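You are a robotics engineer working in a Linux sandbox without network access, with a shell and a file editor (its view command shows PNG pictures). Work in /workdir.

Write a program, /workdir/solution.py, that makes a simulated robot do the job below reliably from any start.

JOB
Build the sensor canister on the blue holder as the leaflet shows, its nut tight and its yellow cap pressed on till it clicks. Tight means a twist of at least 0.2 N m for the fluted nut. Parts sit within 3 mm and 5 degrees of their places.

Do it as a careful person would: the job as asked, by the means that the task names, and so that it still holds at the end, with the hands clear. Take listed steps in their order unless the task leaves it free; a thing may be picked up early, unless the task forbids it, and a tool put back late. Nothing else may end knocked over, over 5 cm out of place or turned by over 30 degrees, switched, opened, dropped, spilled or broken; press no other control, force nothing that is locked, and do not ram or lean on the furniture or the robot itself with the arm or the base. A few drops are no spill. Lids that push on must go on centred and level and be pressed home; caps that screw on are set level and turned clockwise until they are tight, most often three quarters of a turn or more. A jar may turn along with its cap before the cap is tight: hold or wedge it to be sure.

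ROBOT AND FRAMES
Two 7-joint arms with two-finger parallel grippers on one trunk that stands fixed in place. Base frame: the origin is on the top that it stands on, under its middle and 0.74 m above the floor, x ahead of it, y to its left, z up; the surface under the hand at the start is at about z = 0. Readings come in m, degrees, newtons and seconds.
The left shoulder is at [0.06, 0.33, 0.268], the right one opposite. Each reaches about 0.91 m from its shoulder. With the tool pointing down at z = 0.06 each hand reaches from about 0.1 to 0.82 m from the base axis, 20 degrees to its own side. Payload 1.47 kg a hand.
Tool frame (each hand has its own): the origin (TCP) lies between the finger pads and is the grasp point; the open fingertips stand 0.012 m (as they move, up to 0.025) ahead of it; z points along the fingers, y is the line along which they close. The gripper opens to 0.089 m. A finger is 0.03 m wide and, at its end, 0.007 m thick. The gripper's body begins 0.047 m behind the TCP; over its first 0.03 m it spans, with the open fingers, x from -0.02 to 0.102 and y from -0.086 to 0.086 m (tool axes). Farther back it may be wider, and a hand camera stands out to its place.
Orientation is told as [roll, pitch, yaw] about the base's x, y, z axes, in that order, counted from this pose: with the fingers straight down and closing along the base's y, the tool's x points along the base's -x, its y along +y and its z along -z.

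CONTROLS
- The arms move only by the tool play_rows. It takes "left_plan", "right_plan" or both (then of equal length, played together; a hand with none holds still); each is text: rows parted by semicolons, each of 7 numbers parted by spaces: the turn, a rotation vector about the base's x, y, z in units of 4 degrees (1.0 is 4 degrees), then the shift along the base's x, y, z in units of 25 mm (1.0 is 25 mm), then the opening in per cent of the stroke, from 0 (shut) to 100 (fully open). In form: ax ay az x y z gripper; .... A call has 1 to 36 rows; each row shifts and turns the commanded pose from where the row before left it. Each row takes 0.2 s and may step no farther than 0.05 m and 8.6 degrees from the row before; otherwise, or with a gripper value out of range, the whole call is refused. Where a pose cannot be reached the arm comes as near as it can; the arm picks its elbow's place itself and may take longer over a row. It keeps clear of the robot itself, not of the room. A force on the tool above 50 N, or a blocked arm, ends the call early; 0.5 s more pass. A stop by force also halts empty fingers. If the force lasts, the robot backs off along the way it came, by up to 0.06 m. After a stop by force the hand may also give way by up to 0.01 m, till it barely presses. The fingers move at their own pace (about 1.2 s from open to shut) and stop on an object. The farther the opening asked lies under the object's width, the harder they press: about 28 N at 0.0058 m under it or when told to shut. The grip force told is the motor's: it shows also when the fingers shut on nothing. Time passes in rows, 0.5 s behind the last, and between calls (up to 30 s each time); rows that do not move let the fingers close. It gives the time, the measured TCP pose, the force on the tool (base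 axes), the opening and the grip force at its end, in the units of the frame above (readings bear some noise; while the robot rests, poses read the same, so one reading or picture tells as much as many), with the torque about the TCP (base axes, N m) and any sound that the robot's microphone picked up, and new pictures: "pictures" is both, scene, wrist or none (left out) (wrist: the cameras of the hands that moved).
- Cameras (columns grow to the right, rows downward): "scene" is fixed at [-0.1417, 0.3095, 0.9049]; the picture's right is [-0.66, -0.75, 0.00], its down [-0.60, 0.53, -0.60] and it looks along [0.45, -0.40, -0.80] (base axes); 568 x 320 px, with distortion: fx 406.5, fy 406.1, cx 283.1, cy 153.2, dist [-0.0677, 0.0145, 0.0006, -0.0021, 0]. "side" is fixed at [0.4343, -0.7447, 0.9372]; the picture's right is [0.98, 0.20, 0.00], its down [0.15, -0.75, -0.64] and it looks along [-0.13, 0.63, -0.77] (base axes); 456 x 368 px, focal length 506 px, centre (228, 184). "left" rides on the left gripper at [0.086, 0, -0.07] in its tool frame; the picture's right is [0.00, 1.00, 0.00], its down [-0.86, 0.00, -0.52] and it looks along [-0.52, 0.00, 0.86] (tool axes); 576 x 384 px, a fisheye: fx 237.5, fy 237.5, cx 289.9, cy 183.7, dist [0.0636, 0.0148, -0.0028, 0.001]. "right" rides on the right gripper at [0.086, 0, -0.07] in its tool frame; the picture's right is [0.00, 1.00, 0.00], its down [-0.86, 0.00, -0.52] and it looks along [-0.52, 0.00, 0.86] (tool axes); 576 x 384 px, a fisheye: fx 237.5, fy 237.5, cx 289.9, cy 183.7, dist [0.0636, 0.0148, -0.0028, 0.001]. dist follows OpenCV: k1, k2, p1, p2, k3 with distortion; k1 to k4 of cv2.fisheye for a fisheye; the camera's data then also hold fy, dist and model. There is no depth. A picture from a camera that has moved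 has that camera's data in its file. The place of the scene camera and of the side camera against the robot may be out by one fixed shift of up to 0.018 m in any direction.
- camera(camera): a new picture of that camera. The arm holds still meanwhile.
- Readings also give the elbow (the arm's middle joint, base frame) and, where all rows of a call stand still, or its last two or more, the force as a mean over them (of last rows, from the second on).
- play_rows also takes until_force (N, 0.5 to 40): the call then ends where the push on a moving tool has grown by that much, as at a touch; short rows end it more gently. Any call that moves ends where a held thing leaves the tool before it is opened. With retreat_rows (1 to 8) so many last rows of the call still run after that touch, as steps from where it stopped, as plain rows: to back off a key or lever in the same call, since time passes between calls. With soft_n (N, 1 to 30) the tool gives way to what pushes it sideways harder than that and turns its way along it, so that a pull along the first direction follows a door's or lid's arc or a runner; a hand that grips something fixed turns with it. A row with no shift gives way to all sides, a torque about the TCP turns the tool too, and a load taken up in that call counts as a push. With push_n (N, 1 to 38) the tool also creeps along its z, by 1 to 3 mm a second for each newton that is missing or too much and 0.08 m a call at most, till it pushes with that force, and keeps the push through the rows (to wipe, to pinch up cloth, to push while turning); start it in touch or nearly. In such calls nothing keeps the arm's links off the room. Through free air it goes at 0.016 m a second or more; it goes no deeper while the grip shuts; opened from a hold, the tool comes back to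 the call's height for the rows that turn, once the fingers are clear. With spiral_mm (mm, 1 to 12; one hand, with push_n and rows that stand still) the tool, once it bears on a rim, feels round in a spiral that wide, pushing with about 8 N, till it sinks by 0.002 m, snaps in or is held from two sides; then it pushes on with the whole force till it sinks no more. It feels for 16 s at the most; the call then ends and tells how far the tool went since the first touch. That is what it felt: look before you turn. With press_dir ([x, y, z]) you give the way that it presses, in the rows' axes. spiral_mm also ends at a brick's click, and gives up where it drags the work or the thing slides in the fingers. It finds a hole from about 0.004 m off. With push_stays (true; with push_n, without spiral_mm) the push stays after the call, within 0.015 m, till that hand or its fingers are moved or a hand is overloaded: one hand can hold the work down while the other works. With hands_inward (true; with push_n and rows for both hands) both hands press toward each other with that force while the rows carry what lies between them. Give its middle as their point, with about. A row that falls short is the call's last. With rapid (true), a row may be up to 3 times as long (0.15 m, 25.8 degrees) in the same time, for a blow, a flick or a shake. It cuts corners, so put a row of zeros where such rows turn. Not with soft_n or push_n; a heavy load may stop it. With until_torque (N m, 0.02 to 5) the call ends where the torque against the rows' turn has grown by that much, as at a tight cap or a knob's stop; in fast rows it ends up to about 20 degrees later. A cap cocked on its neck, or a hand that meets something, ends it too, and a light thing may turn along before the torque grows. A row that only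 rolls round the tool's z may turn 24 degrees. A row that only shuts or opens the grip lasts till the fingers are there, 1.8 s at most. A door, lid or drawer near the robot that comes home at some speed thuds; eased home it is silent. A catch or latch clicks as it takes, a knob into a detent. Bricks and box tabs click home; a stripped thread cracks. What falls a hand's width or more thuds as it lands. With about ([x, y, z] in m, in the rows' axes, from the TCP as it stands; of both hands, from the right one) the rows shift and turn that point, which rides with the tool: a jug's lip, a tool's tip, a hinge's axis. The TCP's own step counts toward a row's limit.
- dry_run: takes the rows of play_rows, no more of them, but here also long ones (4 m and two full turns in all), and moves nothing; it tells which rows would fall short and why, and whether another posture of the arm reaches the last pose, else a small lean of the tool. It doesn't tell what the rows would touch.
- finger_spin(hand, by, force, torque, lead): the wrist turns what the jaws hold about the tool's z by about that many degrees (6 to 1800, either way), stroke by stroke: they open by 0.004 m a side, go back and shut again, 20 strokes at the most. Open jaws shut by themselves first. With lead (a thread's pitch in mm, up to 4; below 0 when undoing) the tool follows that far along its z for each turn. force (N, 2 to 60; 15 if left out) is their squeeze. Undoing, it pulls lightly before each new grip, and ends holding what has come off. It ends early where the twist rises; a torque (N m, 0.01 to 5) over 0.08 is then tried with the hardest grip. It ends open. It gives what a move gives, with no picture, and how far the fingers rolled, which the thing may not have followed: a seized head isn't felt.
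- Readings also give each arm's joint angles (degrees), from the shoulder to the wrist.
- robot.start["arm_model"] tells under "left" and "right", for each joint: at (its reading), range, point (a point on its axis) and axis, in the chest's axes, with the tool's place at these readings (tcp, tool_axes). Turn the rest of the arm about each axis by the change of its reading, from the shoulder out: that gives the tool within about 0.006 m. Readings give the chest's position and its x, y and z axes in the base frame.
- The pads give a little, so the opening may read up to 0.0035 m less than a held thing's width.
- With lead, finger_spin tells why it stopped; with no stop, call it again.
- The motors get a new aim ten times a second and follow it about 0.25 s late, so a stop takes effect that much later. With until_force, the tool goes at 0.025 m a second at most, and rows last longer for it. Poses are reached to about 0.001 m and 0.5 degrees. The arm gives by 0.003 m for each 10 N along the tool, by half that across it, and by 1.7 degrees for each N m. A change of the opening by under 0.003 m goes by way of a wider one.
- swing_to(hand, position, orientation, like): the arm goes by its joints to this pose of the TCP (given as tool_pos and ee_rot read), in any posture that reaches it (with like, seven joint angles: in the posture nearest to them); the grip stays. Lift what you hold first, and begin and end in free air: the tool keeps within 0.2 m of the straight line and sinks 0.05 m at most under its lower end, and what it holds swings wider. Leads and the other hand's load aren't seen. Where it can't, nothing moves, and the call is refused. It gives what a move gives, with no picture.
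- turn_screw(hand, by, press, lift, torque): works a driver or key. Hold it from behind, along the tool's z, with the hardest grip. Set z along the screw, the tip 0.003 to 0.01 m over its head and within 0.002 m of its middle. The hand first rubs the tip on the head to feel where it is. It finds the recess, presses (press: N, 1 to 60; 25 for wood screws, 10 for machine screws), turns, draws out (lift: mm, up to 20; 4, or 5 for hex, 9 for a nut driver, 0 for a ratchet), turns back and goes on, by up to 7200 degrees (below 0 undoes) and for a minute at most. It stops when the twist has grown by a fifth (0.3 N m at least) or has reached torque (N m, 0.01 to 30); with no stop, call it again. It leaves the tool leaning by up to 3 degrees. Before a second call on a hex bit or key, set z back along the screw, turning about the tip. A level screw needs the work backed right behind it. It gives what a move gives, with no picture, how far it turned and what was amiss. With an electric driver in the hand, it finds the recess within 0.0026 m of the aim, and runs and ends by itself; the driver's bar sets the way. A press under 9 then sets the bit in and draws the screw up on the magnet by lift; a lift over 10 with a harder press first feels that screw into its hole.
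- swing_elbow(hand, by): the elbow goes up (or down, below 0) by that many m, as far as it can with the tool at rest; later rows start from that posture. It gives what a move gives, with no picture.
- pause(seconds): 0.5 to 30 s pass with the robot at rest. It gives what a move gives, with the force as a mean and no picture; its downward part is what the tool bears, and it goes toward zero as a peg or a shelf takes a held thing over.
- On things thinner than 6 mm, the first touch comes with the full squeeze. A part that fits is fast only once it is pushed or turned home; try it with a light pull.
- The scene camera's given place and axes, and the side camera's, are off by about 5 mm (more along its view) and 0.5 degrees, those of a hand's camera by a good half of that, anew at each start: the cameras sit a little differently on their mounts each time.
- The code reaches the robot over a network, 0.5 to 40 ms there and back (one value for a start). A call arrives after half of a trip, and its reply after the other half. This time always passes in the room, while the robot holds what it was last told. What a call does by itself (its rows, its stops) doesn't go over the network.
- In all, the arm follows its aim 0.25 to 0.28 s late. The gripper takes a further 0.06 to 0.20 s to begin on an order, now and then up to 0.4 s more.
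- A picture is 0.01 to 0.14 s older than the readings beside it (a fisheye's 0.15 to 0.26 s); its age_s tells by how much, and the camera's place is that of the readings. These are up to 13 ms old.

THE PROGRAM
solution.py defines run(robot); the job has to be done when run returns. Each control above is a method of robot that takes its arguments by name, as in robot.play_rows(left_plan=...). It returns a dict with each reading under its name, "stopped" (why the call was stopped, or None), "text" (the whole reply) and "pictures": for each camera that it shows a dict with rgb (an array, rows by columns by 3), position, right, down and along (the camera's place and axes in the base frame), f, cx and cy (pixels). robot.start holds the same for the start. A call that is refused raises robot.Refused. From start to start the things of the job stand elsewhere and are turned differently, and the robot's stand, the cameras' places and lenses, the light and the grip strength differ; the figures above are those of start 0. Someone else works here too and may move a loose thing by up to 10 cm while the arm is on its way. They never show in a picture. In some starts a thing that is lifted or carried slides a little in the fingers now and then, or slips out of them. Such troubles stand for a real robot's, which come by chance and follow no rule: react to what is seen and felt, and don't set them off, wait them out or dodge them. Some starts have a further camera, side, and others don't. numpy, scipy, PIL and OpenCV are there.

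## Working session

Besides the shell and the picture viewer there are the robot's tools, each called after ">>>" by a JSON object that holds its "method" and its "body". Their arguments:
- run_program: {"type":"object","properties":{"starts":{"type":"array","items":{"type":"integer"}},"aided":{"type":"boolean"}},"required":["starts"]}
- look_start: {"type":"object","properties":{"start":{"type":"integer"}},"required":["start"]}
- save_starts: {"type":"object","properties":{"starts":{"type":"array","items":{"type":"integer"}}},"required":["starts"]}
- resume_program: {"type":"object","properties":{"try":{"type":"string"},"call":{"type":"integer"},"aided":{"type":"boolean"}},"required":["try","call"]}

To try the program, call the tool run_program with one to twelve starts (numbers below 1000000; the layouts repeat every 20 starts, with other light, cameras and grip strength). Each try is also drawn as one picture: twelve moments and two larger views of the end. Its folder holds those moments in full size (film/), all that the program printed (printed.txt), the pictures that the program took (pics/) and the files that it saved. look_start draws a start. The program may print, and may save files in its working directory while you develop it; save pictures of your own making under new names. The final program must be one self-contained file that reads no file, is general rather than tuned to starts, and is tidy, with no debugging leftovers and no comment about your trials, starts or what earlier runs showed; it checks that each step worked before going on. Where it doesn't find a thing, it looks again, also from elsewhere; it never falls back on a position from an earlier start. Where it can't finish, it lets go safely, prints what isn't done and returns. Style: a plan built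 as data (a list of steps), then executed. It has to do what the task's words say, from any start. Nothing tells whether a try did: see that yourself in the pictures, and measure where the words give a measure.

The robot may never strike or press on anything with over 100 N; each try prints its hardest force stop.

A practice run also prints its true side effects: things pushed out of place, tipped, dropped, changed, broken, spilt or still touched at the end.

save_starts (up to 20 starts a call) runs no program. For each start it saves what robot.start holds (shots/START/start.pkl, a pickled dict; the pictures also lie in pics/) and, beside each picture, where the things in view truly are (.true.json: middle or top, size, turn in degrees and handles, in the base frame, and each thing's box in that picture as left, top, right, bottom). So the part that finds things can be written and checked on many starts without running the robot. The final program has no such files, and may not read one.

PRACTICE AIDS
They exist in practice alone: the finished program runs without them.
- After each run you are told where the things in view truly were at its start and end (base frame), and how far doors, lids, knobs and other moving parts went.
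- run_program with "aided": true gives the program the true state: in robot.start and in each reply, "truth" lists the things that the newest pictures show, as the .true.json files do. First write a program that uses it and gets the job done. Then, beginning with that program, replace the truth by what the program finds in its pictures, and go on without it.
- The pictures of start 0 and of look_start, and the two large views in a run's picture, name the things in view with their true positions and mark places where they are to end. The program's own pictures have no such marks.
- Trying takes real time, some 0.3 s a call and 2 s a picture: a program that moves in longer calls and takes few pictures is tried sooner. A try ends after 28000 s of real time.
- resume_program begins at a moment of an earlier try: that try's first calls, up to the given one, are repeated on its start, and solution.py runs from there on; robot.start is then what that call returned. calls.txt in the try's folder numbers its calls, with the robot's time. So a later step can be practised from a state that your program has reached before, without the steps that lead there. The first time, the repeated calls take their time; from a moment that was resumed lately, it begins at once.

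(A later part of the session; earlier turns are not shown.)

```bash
    def is_free_for(self, part):
        """Whether the part would be neither inside a fixture nor where another part is."""
        taken = any(flat_distance(part.middle, other.middle) < 0.018 for other in self.loose + self.built if other.lost_at is None)
        cell = map_cells(part.middle[None])[0].clip(0, np.subtract(MAP_SHAPE, 1))
        return not taken and part.middle[2] > self.fixtures[tuple(cell)] - 0.003

    def note_parts(self, candidates, kinds):
        """Takes the likeliest candidates (likeness, part) for loose parts of these kinds. Returns those parts."""
        wanted, noted = list(kinds), []
        for score, part in sorted(candidates, key=lambda candidate: -candidate[0]):
            if score > 0.3 and part.kind in wanted and self.is_free_for(part):
                wanted.remove(part.kind)
                noted.append(part)
                self.loose.append(part)
        return noted
''')
E
python tmp/e1.py
cat > src/h_pilot.py <<'E'


# ---------------------------------------------------------------- planning moves

TRAVEL_HEIGHTS = (0.22, 0.25, 0.29, 0.33, 0.38, 0.43)
YAWS = range(0, 360, 15)
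TILTS = (0, -8, 8, -16, 16, -24, 24, -32, 32)
NOTHING = np.array([[0, 0, 9.0, 0]])
Grasp = namedtuple('Grasp', 'arm tool opening')


def raised(pose, height):
    return pose.shifted(UP * max(0.0, height - pose.p[2]))


def levels_above(pose):
    return [raised(pose, height) for height in sorted({max(height, pose.p[2]) for height in TRAVEL_HEIGHTS})]


def top_pinches(part):
    """Ways to pinch a standing round part: their cost, and the tool's pose with the fingers' lower corners low."""
    kind = part.kind
    room = kind.height - kind.pinch
    for tilt, offset in product(TILTS, (0,) if kind is FOOT else (0, -0.008, 0.008)):
        rise = (0.015 + np.sign(tilt) * offset) * np.sin(np.radians(abs(tilt)))
        if room - rise < 0.005:
            continue
        depth = 0.015 * (kind is FOOT and tilt != 0)
        for yaw in YAWS:
            rotation = attitude(yaw, tilt)
            place = UP * (kind.pinch + rise + depth) - rotation @ vec(offset, 0, tip_reach(kind.width) - depth)
            yield 0.6 * (tilt != 0) + abs(tilt) / 16 + 0.5 * (offset != 0) + rise / room, part.pose @ Pose(place, rotation)


def side_pinches(part, width):
    """Ways to pinch a fallen part across its axis such that the hand can set it upright."""
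    kind, axis = part.kind, part.pose.R[:, 2]
    for side, tilt, slide, depth in product((0, 180), TILTS, (0.015, 0.005), (0.010, 0.007, 0.0045, 0.0023, 0.0013)):
        rotation = attitude(bearing(axis) + side, tilt)
        final_tilt = tilt + (part.pose.lean if side else -part.pose.lean)
        if -35 < final_tilt < 100:
            place = part.pose.world(UP * (kind.pinch + slide)) - rotation @ vec(0, 0, tip_reach(width) - depth)
            yield 0.002 / depth + abs(tilt) / 32 + abs(final_tilt) / 90 + 0.3 * (slide < 0.01), Pose(place, rotation)


def stave_grip(side):
    """A stave's pose in the tool's frame: held by a top corner with the hand leaning 30 degrees along its width."""
    rotation = attitude(90 * side, -30).T
    up, outward = rotation[:, 2], -side * rotation[:, 1]
    corner = vec(0.015, 0, tip_reach(STAVE.width))
    return Pose(corner + up * (0.014 - STAVE.height) - outward * 0.0046, rotation)


def repetition(part, arm, tool):
    """The cost of a grasp that is like those that have failed on this part."""
    return sum(0.7 + 2 * (np.linalg.norm(turn_between(grasp.tool.R, tool.R)) < 25)
               for grasp in part.tried if grasp.arm is arm)


class Pilot:
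    """Chooses postures and ways that keep both arms off the room and off each other."""

    def __init__(self, arms, scene):
        self.arms, self.scene, self.active = arms, scene, arms[-1]

    def other(self, arm):
        return self.arms[1 - self.arms.index(arm)]

    # ------------------------------------------------------------ choosing poses

    def posture(self, arm, tool, space):
        """Joint angles that reach the pose with the links in the clear, or None."""
        joints = arm.chain.solve(tool)
        x, y, _ = self.other(arm).chain.shoulder
        post = np.array([(x, y, z, 0.07) for z in np.arange(0.05, 0.55, 0.05)])
        return joints if joints is not None and space.clears_links(arm.chain.links(joints)[1], post) else None

    def strain(self, arm, joints):
        """The cost of a stretched or folded elbow and of a hand that is near the other arm's column."""
        tool, points, _ = arm.chain.forward(joints)
        hand = np.vstack([points[[4, 6]], tool.world([[0, 0, -0.1], [0, 0, 0], [0.09, 0, -0.085]])])
        distances = np.hypot(flat_distance(hand, self.other(arm).chain.shoulder), (hand[:, 2] - 0.3).clip(0))
        nearness = (vec(0.23, 0.23, 0.23, 0.20, 0.19) - distances).max()
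        return max(0, abs(joints[3] - 125) - 40) / 40 + max(0, nearness) / 0.012

    def choose(self, options, space):
        """The best option (cost, arm, tool poses, anything) that is in reach, or None.

        To the cost come a change of arms, long swings and strained postures."""
        best, lowest, postures = None, np.inf, {}
        for option in sorted(options, key=lambda option: option[0]):
            cost, arm, tools = option[:3]
            cost, before = cost + 0.5 * (arm is not self.active), arm.joints
            for tool in tools:
                key = arm.name, tool.p.tobytes(), tool.R.tobytes()
                if cost < lowest - 0.1 and key not in postures:
                    postures[key] = self.posture(arm, tool, space)
                joints = postures.get(key)
                if joints is None:
                    break
                cost, before = cost + self.strain(arm, joints) + np.abs(joints - before).max() / 500, joints
            else:
                if cost < lowest:
                    best, lowest = option, cost
        return best

    @staticmethod
    def squeeze(space, tool, width):
        """The cost of the hand's nearness to things at this pose and the opening to use there, or None."""
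        fit = None
        for cost, room, margin in ((2.5, 0.008, 0.003), (0.7, 0.012, 0.006), (0, 0.014, 0.012)):
            if not space.clears_hand(tool, width + room, margin):
                break
            fit = cost, width + room
        return fit

    def grasp(self, part):
        """The best grasp for a round part, or for a stave that has fallen."""
        if part.kind is STAVE:
            width = STAVE_WIDTH
            ends = [part.pose] + [part.pose @ Pose(UP * STAVE.height, turn([180, 0, 0]))] * bool(part.pose.lean > 60)
            pinches = [pinch for end in ends for pinch in side_pinches(Part(STAVE, end), width)]
        else:
            width = part.kind.width
            pinches = list(top_pinches(part) if part.pose.lean < 50 else side_pinches(part, width))
        for clutter in (True, False):
            space, options = self.scene.space([part], clutter), []
            for cost, tool in pinches:
                fit = self.squeeze(space, tool, width)
                sight = np.linspace(part.middle + UP * 0.015, (tool @ CAMERA_MOUNT).p + UP * 0.03, 30)
                cost += 0.8 * (not space.clears(sight, 0.008))
                options += [(cost + fit[0] + repetition(part, arm, tool), arm, [tool, raised(tool, TRAVEL_HEIGHTS[1])], fit[1])
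                            for arm in self.arms if fit and 0.1 < flat_distance(tool.p, arm.chain.shoulder) < 0.78]
            best = self.choose(options, space)
            if best:
                return Grasp(best[1], best[2][0], best[3])
        raise Trouble(f'no hand can get at the {part.kind.name}')

    def grasp_stave(self, staves, seats):
        """The farthest standing stave that can be brought to one of the seats, the grasp for it and that seat."""
        def order(stave):
            return len(stave.tried), -min(flat_distance(stave.pose.p, arm.chain.shoulder) for arm in self.arms)

        for stave in sorted(staves, key=order):
            space, options = self.scene.space([stave], clutter=False), []
            for side in (1, -1):
                tool = stave.pose @ stave_grip(side).inverse()
                fit = self.squeeze(space, tool, STAVE.width + 0.015)
                for arm, seat in product(self.arms, seats if fit else ()):
                    placed = seat @ stave_grip(side).inverse()
                    tools = [tool, raised(tool, TRAVEL_HEIGHTS[1]), placed, raised(placed, TRAVEL_HEIGHTS[2])]
                    options.append((fit[0] + repetition(stave, arm, tool), arm, tools, fit[1], seat))
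            best = self.choose(options, space)
            if best:
                return stave, Grasp(best[1], best[2][0], best[3]), best[4]
        raise Trouble('no hand can get at a stave')

    def best_seat(self, arm, seats, space, margin=0.003):
        """Of these poses for the held part, the one that the arm reaches best."""
        options = [(0, arm, [tool, raised(tool, TRAVEL_HEIGHTS[2])], seat) for seat in seats
                   for tool in [arm.placing(seat)] if space.clears_hand(tool, arm.gap + 0.01, margin)]
        best = self.choose(options, space)
        if not best:
            raise Trouble(f'the {arm.load.kind.name} cannot be set down in this grip')
        return best[3]

    def free_spot(self, arm):
        """A pose on the bare table, near the holder, for the held part."""
        space = self.scene.space()
        spots = [spot for spot in grid(np.arange(0.2, 0.56, 0.04), np.arange(-0.56, 0.4, 0.04), [0.0]).reshape(-1, 3)
                 if space.clears(spot[None] + UP * MM, 0.06)]
        spots.sort(key=lambda spot: flat_distance(spot, self.scene.holder.p) + 0.5 * flat_distance(spot, arm.chain.shoulder))
        for first in range(0, len(spots), 10):
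            with suppress(Trouble):
                poses = [Pose.upright(*spot, yaw) for spot in spots[first:first + 10] for yaw in YAWS[::2]]
                return self.best_seat(arm, poses, space, 0.012)
        raise Trouble(f'there is no room to put the {arm.load.kind.name} down')

    def viewpoint(self, place, azimuth):
        """An arm and the tool's pose for a look down on the place from about this side, or None."""
        space, options = self.scene.space(), []
        stands = (0, 0.04, 0.24), (0.6, -0.02, 0.27), (0.8, 0.04, 0.34), (1.6, -0.1, 0.34)
        for arm, swivel, (cost, aside, height) in product(self.arms, (0, -25, 25), stands):
            tool = Pose(vec(*place[:2], height) + about_z(azimuth + swivel) @ vec(aside, 0, 0), attitude(azimuth + swivel + 180))
            if space.clears_hand(tool, arm.gap, 0.03):
                options.append((cost + abs(swivel) / 80, arm, [tool]))
        best = self.choose(options, space)
        return best and (best[1], best[2][0])

    # ------------------------------------------------------------ getting there

    @staticmethod
    def sweep(arm, first, last, space, avoid):
        """The balls that the arm sweeps between two postures, or None if it would come too near something."""
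        hand = hand_skin(round(max(arm.gap, arm.opening) / MM), 0.012)
        if arm.load:
            hand = np.vstack([hand, arm.load.grip.world(np.vstack(arm.load.kind.blocks()))])
        count = int(np.abs((last - first) * (2, 2, 1, 2, 1, 1, 0.5)).max() / 4) + 2
        swept, off = [], False
        for index, joints in enumerate(np.linspace(first, last, count)):
            tool, balls = arm.chain.links(joints)
            margin = 0.02 if 5 < index < count - 6 else 0.004
            clear = space.clears_links(balls, avoid)
            if off and not clear or not space.clears(tool.world(hand) - UP * (0.023 - margin), margin):
                return None
            off |= clear
            swept.append(balls)
        return np.vstack(swept) if off else None

    def way(self, arm, goal, space, avoid=NOTHING):
        """The lowest swing from above the hand to above goal: both ends, the last joints and the balls swept."""
        starts = [(pose, arm.chain.solve(pose, arm.joints)) for pose in levels_above(arm.aim)]
        ends = [(pose, arm.chain.solve(pose)) for pose in levels_above(goal)]
        for (start, first), (end, last) in sorted(product(starts, ends), key=lambda pair: sum(e[0].p[2] ** 2 for e in pair)):
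            swept = None if first is None or last is None else self.sweep(arm, first, last, space, avoid)
            if swept is not None:
                return start, end, last, swept
        return None

    @staticmethod
    def follow(arm, start, end, joints):
        if start.p[2] > arm.aim.p[2] + 0.002:
            arm.move(start)
        arm.swing(end, joints)

    def parks(self, arm, space):
        """Roomy poses round the arm's own base, each with its joint angles."""
        for azimuth, radius in product(range(-75, 76, 15), (0.27, 0.34, 0.42)):
            tool = Pose(arm.chain.shoulder * (1, 1, 0) + about_z(azimuth) @ vec(radius, 0, 0.3), attitude(azimuth + 180))
            joints = self.posture(arm, tool, space)
            if joints is not None and space.clears_hand(tool, arm.gap, 0.02):
                yield tool, joints

    def make_way(self, arm, needed, space):
        """Parks the arm away from the balls that the other one needs, unless it is so already."""
        def room(joints):
            balls = arm.chain.links(joints)[1][3:]
            return (np.linalg.norm(balls[:, None, :3] - needed[:, :3], axis=-1) - balls[:, 3:] - needed[:, 3]).min()

        if room(arm.joints) > 0.085:
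            return
        other = self.other(arm)
        for tool, joints in sorted(self.parks(arm, space), key=lambda park: -room(park[1])):
            if 0 < room(arm.joints) > room(joints) - 0.005:
                return
            way = self.way(arm, tool, space, other.chain.links(other.joints)[1])
            if way:
                return self.follow(arm, *way[:3])
        raise Trouble(f'the {arm.name} arm cannot make way')

    def approach(self, arm, goal, opening=None, detour=True):
        """Brings the hand to a free pose straight above goal; empty fingers take the opening on the way."""
        if opening is not None:
            arm.opening = opening
            if abs(arm.gap - opening) > 0.015:
                arm.play([arm.aim])
        space, final = self.scene.space(), arm.chain.solve(goal)
        way = final is not None and self.way(arm, goal, space)
        if not way and final is not None and detour:
            halfway = (arm.joints + final) / 2
            stops = sorted(self.parks(arm, space), key=lambda park: np.abs(park[1] - halfway)[0] / 400 - park[1][3] / 100)
            for tool, joints in stops:
                if self.sweep(arm, joints, arm.chain.solve(raised(goal, tool.p[2]), final), space, NOTHING) is not None:
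                    self.approach(arm, tool, detour=False)
                    return self.approach(arm, goal, detour=False)
        if not way:
            raise Trouble(f'the {arm.name} arm finds no way')
        self.make_way(self.other(arm), np.vstack([way[3], arm.chain.links(final)[1]]), space)
        self.follow(arm, *way[:3])
        self.active = arm
E
cat > src/i_job.py <<'E'


# ---------------------------------------------------------------- the job

SURVEY = [(1, 0.47, -0.46, 20), (1, 0.30, -0.58, 15), (0, 0.33, -0.03, 20), (0, 0.32, 0.20, 10),
          (1, 0.47, -0.22, 25), (1, 0.25, -0.10, 10)]
TABLE = vec(-0.03, -0.75), vec(0.75, 0.5)
FOOT_SEAT, STAVE_SEAT, STAVE_CIRCLE = 0.006, 0.018, 0.026
SLOT_TOP, STAVE_TOP, ROD_TOP = FOOT_SEAT + FOOT_TOP, STAVE_SEAT + STAVE.height, FOOT_SEAT + ROD_LENGTH
LOWEST_ON_ROD = 0.100
THREAD_START, NUT_SEAT, CAP_SEAT = 0.141, 0.134, 0.155
NUT_TWIST, NUT_PITCH_MM = 0.32, 1.2
FAST, SLOW = 0.005, 0.0012
ATTEMPTS = 5


def camera_over(arm, point, tilt, swivel=0):
    """The tool's pose that puts the camera at the point, on the side of the arm's base unless swivelled."""
    rotation = attitude(bearing(point - arm.chain.shoulder) + 180 + swivel, tilt)
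    return Pose(point - rotation @ CAMERA_MOUNT.p, rotation)


class Job:
    def __init__(self, robot):
        self.robot, self.sounds, self.rounds, readings = robot, [], 0, dict(robot.start)
        self.arms = [Arm(robot, readings, self.sounds, name) for name in ('left', 'right')]
        self.scene = Scene([arm.chain.shoulder for arm in self.arms])
        self.pilot = Pilot(self.arms, self.scene)

    # ------------------------------------------------------------ looking

    def look_round(self):
        """Pictures of the whole table, from other places each time."""
        shift = about_z(100 * self.rounds) @ vec(0.05 * bool(self.rounds), 0, 0)
        self.rounds += 1
        views = []
        for index, x, y, tilt in SURVEY:
            arm = self.arms[index]
            tool = camera_over(arm, vec(x, y, 0.43) + shift, tilt)
            if self.scene.rack:
                self.pilot.approach(arm, tool)
            else:
                arm.swing(tool, arm.chain.solve(tool))
            views.append(arm.look())
        return views

    def looks_at(self, place):
        """Pictures of a place from three sides, taken as they are asked for."""
        self.rounds += 1
        for azimuth in vec(60, 180, 300) + 40 * self.rounds:
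            viewpoint = self.pilot.viewpoint(place, azimuth)
            if viewpoint:
                self.pilot.approach(*viewpoint)
                yield viewpoint[0].look()

    def search(self, kind):
        """Looks for a part about the place where it was lost, or else all over the table."""
        lost = next((part for part in self.scene.loose if part.kind is kind), None)
        if lost:
            views, region = list(self.looks_at(lost.lost_at)), (lost.lost_at[:2] - 0.2, lost.lost_at[:2] + 0.2)
            self.scene.loose.remove(lost)
        else:
            views, region = self.look_round(), TABLE
        views = [self.scene.screened(view) for view in views]
        found = find_fallen(views, kind, *region)
        if kind is not STAVE:
            found += [(score + 0.1 * (score > 0.3), pose) for score, pose in find_standing(views, kind, *region)]
        for part in self.scene.note_parts([(score, Part(kind, pose)) for score, pose in found], [kind]):
            part.tried, part.lost_at = (lost.tried, None) if lost else ([], part.middle)

    def loose_parts(self, kind):
        """The loose parts of this kind whose poses are known, after a search if there are none."""
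        for searches in range(4):
            known = [part for part in self.scene.loose if part.kind is kind and part.lost_at is None]
            if known:
                return known
            if searches < 3:
                self.search(kind)
        raise Trouble(f'the {kind.name} is not to be found')

    def sight(self, part, view, reach):
        """Corrects a loose part's pose from the view, unless the part is hidden there."""
        kind, view = part.kind, self.scene.screened(view, part)
        if part.racked or view.shows(part.pose.world(kind.face())).mean() < 0.6:
            return
        has_yaw = kind in (FOOT, STAVE) or part.pose.lean > 50
        pose = best_pose([view], kind.edges, part.pose, range(-25, 26, 5) if has_yaw else [0], reach, 0.001)
        if presence(view, kind, pose) < 0.45:
            part.lost_at = part.middle
            raise Trouble(f'the {kind.name} is no longer where it was')
        part.pose = pose

    def confirm(self, arm, part):
        """Draws the hand up and looks whether the part is at its pose, if need be from other sides too."""
        def seen_in(view):
            pose = best_pose([view], part.kind.edges, part.pose, [0], 0.001, 0.0005)
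            return pose if presence(view, part.kind, pose) > 0.45 else None

        arm.move(raised(arm.aim, TRAVEL_HEIGHTS[0]))
        pose = seen_in(arm.look()) or next(filter(None, map(seen_in, self.looks_at(part.pose.p))), None)
        if not pose:
            raise Trouble(f'the {part.kind.name} is not seen in its place')
        return pose

    # ------------------------------------------------------------ handling

    def take(self, part, grasp):
        """Brings the open hand onto the part, looking at it on the way, and shuts it."""
        arm, hand = grasp.arm, part.pose.inverse() @ grasp.tool
        hover = np.vstack(part.blocks())[:, 2].max() + 0.02 - grasp.tool.world(hand_skin(0, 0.01))[:, 2].min()
        part.tried.append(grasp)
        self.pilot.approach(arm, grasp.tool, grasp.opening)
        self.sight(part, arm.look(), 0.007)
        arm.move((part.pose @ hand).shifted(UP * hover))
        if part.kind is not FOOT:
            self.sight(part, arm.look(), 0.002)
        tool = part.pose @ hand
        if arm.feel((tool.shifted(UP * (hover - 0.008)), 0.003), (tool.shifted(UP * 0.003), FAST), (tool, SLOW)):
            if arm.tool.p[2] > tool.p[2] + 0.003:
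                part.lost_at = None if len(part.tried) % 2 else part.middle
                raise Trouble(f'the fingers met something beside the {part.kind.name}')
            arm.move(arm.aim.shifted(UP * 0.0015))
        arm.set_fingers(0)
        if not part.kind.width - 0.0035 < arm.gap < (STAVE_WIDTH if part.kind is STAVE else part.kind.width) + 0.002:
            arm.set_fingers(grasp.opening)
            part.lost_at = part.middle
            raise Trouble(f'the fingers missed the {part.kind.name}')
        arm.hold(part)
        return arm

    def fetch(self, kind):
        """Picks up a part of this kind. Returns the arm that holds it."""
        part = self.loose_parts(kind)[0]
        try:
            grasp = self.pilot.grasp(part)
        except Trouble:
            part.lost_at = part.middle
            raise
        return self.take(part, grasp)

    def carry(self, arm, pose, lift):
        """Brings the held part to so far above the pose."""
        tool = arm.placing(pose, lift)
        self.pilot.approach(arm, tool)
        if arm.aim.p[2] > tool.p[2] + 0.01:
            arm.move(tool)

    @staticmethod
    def lower(arm, floor, openings=()):
        """Lowers the held part till it touches, slowly at these heights. Returns how far above the floor it ends."""
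        legs = []
        start = lowest = (arm.aim @ arm.load.grip).p[2]
        for level in (*openings, floor):
            for height, step in ((level + 0.005, FAST), (level - 0.003, SLOW)):
                if height < lowest:
                    legs.append((arm.aim.shifted(UP * (height - start)), step))
                    lowest = height
        arm.feel(*legs, force=5)
        return arm.load_pose.p[2] - floor

    def insert(self, arm, floor, openings, slack=0.005):
        """Lowers the held part through openings at these heights to the floor, feeling round where it bears on a rim."""
        for chances in range(len(openings), -1, -1):
            if self.lower(arm, floor, openings) < slack:
                return
            if chances:
                arm.feel_round()
        raise Trouble(f'the {arm.load.kind.name} does not go into its place')

    def put_down(self, arm):
        """Stands the held part on the bare table."""
        part, spot = arm.load, self.pilot.free_spot(arm)
        self.carry(arm, spot, 0.015)
        self.lower(arm, 0)
        arm.release(0.014)
        part.pose, part.racked = spot, False
        arm.move(raised(arm.aim, TRAVEL_HEIGHTS[0]))

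    @contextmanager
    def building_in(self, arm, seat, room=0.010):
        """After the enclosed moves, lets the held part go and counts it as built in once it is seen at its seat."""
        part = arm.load
        try:
            yield
            arm.release(room)
        except Slip:
            if flat_distance(part.lost_at, seat.p) > 0.02:
                raise
        part.pose, part.lost_at = seat, seat.p
        seen_at = self.confirm(arm, part)
        part.pose, part.lost_at = seen_at if part.kind is FOOT else seat, None
        self.scene.loose.remove(part)
        self.scene.built.append(part)

    def on_rod(self, height, yaw=0):
        return Pose.upright(*self.scene.built[0].pose.p[:2], height, yaw)

    def hand_over_rod(self, arm, tip_height, opening, swivel=0):
        """Brings the upright hand a little above the pose with its fingertips at this height. Returns that pose."""
        place = self.on_rod(tip_height + tip_reach(opening)).p
        tool = Pose(place, attitude(bearing(place - arm.chain.shoulder) + 180 + swivel))
        self.pilot.approach(arm, tool, opening)
        arm.move(tool.shifted(UP * 0.025))
        return tool

    # ------------------------------------------------------------ steps

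    def survey(self):
        scene = self.scene
        scene.forget()
        views = self.look_round()
        for arm in self.arms:
            sight_fingers([view for view in views if view.lens is arm.lens])
        holder = find_holder(views)
        rack = holder and find_rack(views, holder)
        if not rack:
            raise Trouble('the holder or the rack is not to be seen')
        scene.set_fixtures(*calibrate(views, [(holder_edges, holder), (rack_edges, rack)]), views)
        open_views = [scene.screened(view) for view in views]
        parts = scene.note_parts([(score, Part(kind, pose)) for kind in ROUND_KINDS
                                  for score, pose in find_standing(open_views, kind, *TABLE)], ROUND_KINDS + [DISC])
        scene.map_clutter(views)
        for arm, swivel in product(self.arms[::-1], (75, -75)):
            self.pilot.approach(arm, camera_over(arm, scene.holder.p + UP * 0.3, 0, swivel))
            views.append(arm.look())
        marks = [part for part in parts if part.kind is not FOOT]
        holder, rack, *poses = calibrate(views, [(holder_edges, scene.holder), (rack_edges, scene.rack)]
                                         + [(part.kind.edges, part.pose) for part in marks])
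        scene.set_fixtures(holder, rack, views)
        for part, pose in zip(marks, poses):
            part.pose = pose

    def set_foot(self):
        arm, scene = self.fetch(FOOT), self.scene
        seats = [scene.holder @ Pose.upright(0, 0, FOOT_SEAT, yaw) for yaw in range(0, 360, 60)]
        seat = self.pilot.best_seat(arm, seats, scene.space())
        with self.building_in(arm, seat, 0.018):
            self.carry(arm, seat, 0.026)
            view = arm.look()
            arm.load.grip = view.tool.inverse() @ best_pose([view], FOOT.edges, arm.load_pose, range(-30, 30, 5), 0.005, 0.001)
            arm.move(arm.placing(seat, 0.02))
            self.insert(arm, FOOT_SEAT, [HOLDER_TOP])

    def thread_on(self, kind, height, *further_openings):
        arm, floor = self.fetch(kind), max(height, LOWEST_ON_ROD)
        self.sounds.clear()
        space = self.scene.space(self.scene.built, clutter=False)
        yaw = self.pilot.best_seat(arm, [self.on_rod(floor, yaw) for yaw in YAWS], space).yaw
        with self.building_in(arm, self.on_rod(height, yaw)):
            self.carry(arm, self.on_rod(ROD_TOP, yaw), 0.028)
            self.insert(arm, floor, [ROD_TOP, *further_openings])

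    def set_stave(self):
        if self.loose_parts(STAVE)[0].pose.lean > 12:
            self.put_down(self.fetch(STAVE))
        foot = self.scene.built[0].pose
        slots = [foot @ Pose.upright(0, 0, STAVE_SEAT - FOOT_SEAT, yaw) @ Pose.upright(STAVE_CIRCLE, 0) for yaw in range(0, 360, 60)]
        free = [slot for slot in slots if all(flat_distance(slot.p, part.pose.p) > 0.01 for part in self.scene.built)]
        stave, grasp, seat = self.pilot.grasp_stave(self.loose_parts(STAVE), free)
        arm, outside = self.take(stave, grasp), seat @ Pose.upright(0.004, 0)
        with self.building_in(arm, seat, 0.005):
            self.pilot.approach(arm, arm.placing(outside, STAVE.height + 0.01))
            view = arm.look()
            stave.grip = view.tool.inverse() @ fit_held_stave(view, arm.load_pose)
            arm.move(arm.placing(outside, STAVE.height + 0.01))
            arm.feel((arm.placing(outside, 0.04), FAST), (arm.placing(seat, 0.028), 0.003))
            self.insert(arm, STAVE_SEAT, [SLOT_TOP], 0.007)

    def tighten_nut(self):
        arm, nut = self.pilot.active, self.scene.built[-1]
        tool = self.hand_over_rod(arm, NUT_SEAT + 0.0085, NUT.width + 0.008, 160)
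        if arm.feel((tool, FAST)):
            raise Trouble('the fingers met something beside the nut')
        stroke = [tool.turned(-UP * angle, tool.p) for angle in np.linspace(0, 320, 15)]
        for _ in range(8):
            arm.set_fingers(0)
            snug = not arm.play(stroke[1:], until_torque=0.1)
            arm.set_fingers(NUT.width + 0.008)
            if snug:
                break
            arm.play(stroke[-2::-1])
        arm.move(Pose(tool.p, arm.aim.R))
        arm.play(arm.way_to(stroke[7], 0.01))
        twist = arm.spin(NUT_TWIST, NUT_PITCH_MM)
        arm.set_fingers(NUT.width + 0.012)
        if twist < 0.7 * NUT_TWIST:
            raise Trouble('the nut is not tight')
        nut.pose = self.on_rod(NUT_SEAT)
        self.confirm(arm, nut)

    def press_cap(self):
        arm, cap = self.pilot.active, self.scene.built[-1]
        for force in (14, 22, 30):
            if not self.heard_click():
                tool = self.hand_over_rod(arm, CAP_SEAT + CAP.height, 0.0)
                arm.feel((tool.shifted(UP * 0.008), FAST), (tool.shifted(-UP * 0.014), SLOW), force=force)
        if not self.heard_click():
            raise Trouble('the cap has not clicked')
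        self.confirm(arm, cap)

    def heard_click(self):
        return any('snap' in sound or 'click' in sound for sound in self.sounds)

    def free_hands(self, height=TRAVEL_HEIGHTS[0]):
        """Puts down whatever is held and draws both hands up."""
        for arm in self.arms:
            if arm.load:
                self.put_down(arm)
            if arm.aim.p[2] < height - 0.005:
                arm.move(raised(arm.aim, height))

    # ------------------------------------------------------------ running

    def carry_out(self, step):
        """Tries a step, each time with empty hands. Returns whether it worked."""
        for _ in range(ATTEMPTS):
            try:
                self.free_hands()
                step.action(self, *step.arguments)
                return True
            except (Trouble, self.robot.Refused) as trouble:
                print(f'{step.title}: {trouble}')
        return False

    def let_go(self):
        """Frees the hands; what finds no place on the table is lowered till it rests where it is."""
        with suppress(Trouble, self.robot.Refused):
            self.free_hands()
        for arm in self.arms:
            with suppress(Trouble, self.robot.Refused):
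                if arm.load:
                    self.lower(arm, 0)
                    arm.release()
                arm.move(raised(arm.aim, TRAVEL_HEIGHTS[2]))


Step = namedtuple('Step', 'title action arguments', defaults=[()])

PLAN = [
    Step('find the holder, the rack and the parts', Job.survey),
    Step('set the foot into the holder', Job.set_foot),
    Step('thread on the first ballast disc', Job.thread_on, (DISC, 0.034)),
    Step('thread on the second ballast disc', Job.thread_on, (DISC, 0.046)),
    Step('thread on the spacer', Job.thread_on, (SPACER, 0.058)),
    Step('thread on the battery', Job.thread_on, (BATTERY, 0.068)),
    Step('thread on the logger board', Job.thread_on, (BOARD, 0.082)),
    *(Step(f'set stave {number}, pads outward', Job.set_stave) for number in range(1, 7)),
    Step('put the lid on', Job.thread_on, (LID, 0.111, STAVE_TOP)),
    Step('put the nut on', Job.thread_on, (NUT, THREAD_START)),
    Step('tighten the nut', Job.tighten_nut),
    Step('put the cap on', Job.thread_on, (CAP, CAP_SEAT + 0.001)),
    Step('press the cap till it clicks', Job.press_cap),
    Step('stand clear', Job.free_hands, (TRAVEL_HEIGHTS[2],)),
]


def run(robot):
    job = Job(robot)
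    for index, step in enumerate(PLAN):
        if not job.carry_out(step):
            job.let_go()
            print('Not done: ' + '; '.join(rest.title for rest in PLAN[index:]))
            return
    print('The canister is built.')
E
cat > tmp/e2.py <<'E'
exec(open('/workdir/tmp/sub.py').read())
sub('g_scene.py',("LOOSE_KINDS = [FOOT, LID, DISC, DISC, BATTERY, BOARD, CAP, SPACER, NUT]","ROUND_KINDS = [FOOT, LID, DISC, BATTERY, BOARD, CAP, SPACER, NUT]"),
("""        self.shoulders = shoulders
        self.holder""","""        self.shoulders = shoulders
        self.forget()

    def forget(self):
        self.holder"""),
("    def fixture_blocks(self):\n",'''    def set_fixtures(self, holder, rack, views):
        """Notes the holder, the rack with its staves, and the leaflet that the views show behind them."""
        self.holder, self.rack, self.leaflet = holder, rack, self.leaflet or find_leaflet(views, holder)
        self.loose = [part for part in self.loose if not part.racked]
        self.loose += [Part(STAVE, rack @ Pose.upright(*place, 180), racked=True) for place in RACK_PLACES]
        self.fixtures = height_map(self.fixture_blocks())

    def fixture_blocks(self):
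'''),
('''        """Maps the fixtures, and whatever else the views show on the table."""
        self.fixtures = height_map(self.fixture_blocks())
''','''        """Maps whatever else the views show on the table."""
'''))
sub('e_arm.py',('''    def set_fingers(''','''    def spin(self, torque, pitch_mm):
        """Turns what is between the fingers clockwise up to this torque. Returns the twist that it reached."""
        self.call(self.robot.finger_spin, self.aim, hand=self.name, by=360, force=20, torque=torque, lead=pitch_mm)
        self.aim, reason = self.tool, self.readings['stopped'] or ''
        told = re.search(r'about ([\\d.]+) N m', reason)
        return torque if 'torque asked for' in reason else float(told[1]) if told else 0.0

    def set_fingers('''))
open('/workdir/src/d_find.py','a').write('''

def fit_held_stave(view, pose):
    """The pose of a stave that hangs from the fingers, corrected for how it sits and leans between them."""
    def pose_of(x):
        return pose.turned(pose.R[:, 1] * x[1], pose.world(UP * 0.09)).shifted((pose.R[:, 0] * x[0] + UP * x[2]) * MM)
    return pose_of(fit_edges([view], STAVE.edges, pose_of, vec(1, 1, 3), (3, 1.5)) * (1, 1, 0))
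''')
E
python tmp/e2.py
sed -i 's/KN={k.name:k for k in LOOSE_KINDS+\[STAVE\]}/KN={k.name:k for k in ROUND_KINDS+[STAVE]}/' tmp/dev.py tmp/mock.py
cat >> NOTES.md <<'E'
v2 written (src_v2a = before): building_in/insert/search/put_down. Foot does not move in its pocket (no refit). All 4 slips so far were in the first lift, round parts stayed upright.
E
cat > tmp/t.py <<'E'
exec(open('/workdir/tmp/dev.py').read())
v=[lv('019_start26',k) for k in (118,120)]
sc=Scene([vec(.06,.33,.268),vec(.06,-.33,.268)]); sc.loose=[p for p in v[0].loose]; sc.built=v[0].built
w=[sc.screened(x) for x in v]; t0=time.time()
F=sorted(find_fallen(w,STAVE,vec(.25,-.35),vec(.65,.05)),key=lambda f:-f[0]); print(time.time()-t0)
for s,p in F[:8]: print(round(s,2),p.world(STAVE.middle)*1000,round(p.lean,1),p.R[:,0],p.R[:,2])
p=F[0][1]
show([crop(x,p.world(STAVE.middle),STAVE.edges(p,x.camera.p),half=50,scale=5) for x in v])
E
python tmp/t.py
```

```text
2.5064096450805664
0.74 [ 362.98 -149.95   53.61] 17.6 [-0.95  0.    0.3 ] [0.3  0.   0.95]
0.51 [ 386.54 -145.78   53.63] 10.4 [-0.99  0.04 -0.16] [-0.16 -0.08  0.98]
0.4 [389.93 -99.09  47.27] 43.9 [-0.47  0.66  0.58] [ 0.68 -0.15  0.72]
0.38 [ 363.44 -149.64   52.96] 16.9 [-0.96 -0.    0.29] [ 0.29 -0.    0.96]
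0.27 [ 368.67 -150.34   50.34] 17.2 [ 0.96  0.01 -0.3 ] [0.3  0.01 0.96]
0.22 [391.69 -96.22  33.89] 40.8 [ 0.32 -0.82 -0.48] [ 0.62 -0.2   0.76]
0.18 [ 399.58 -102.73   64.31] 40.0 [-0.44 -0.89  0.13] [ 0.61 -0.2   0.77]
0.05 [ 398.79 -100.36   56.07] 40.5 [ 0.25 -0.88 -0.41] [ 0.62 -0.19  0.76]
```

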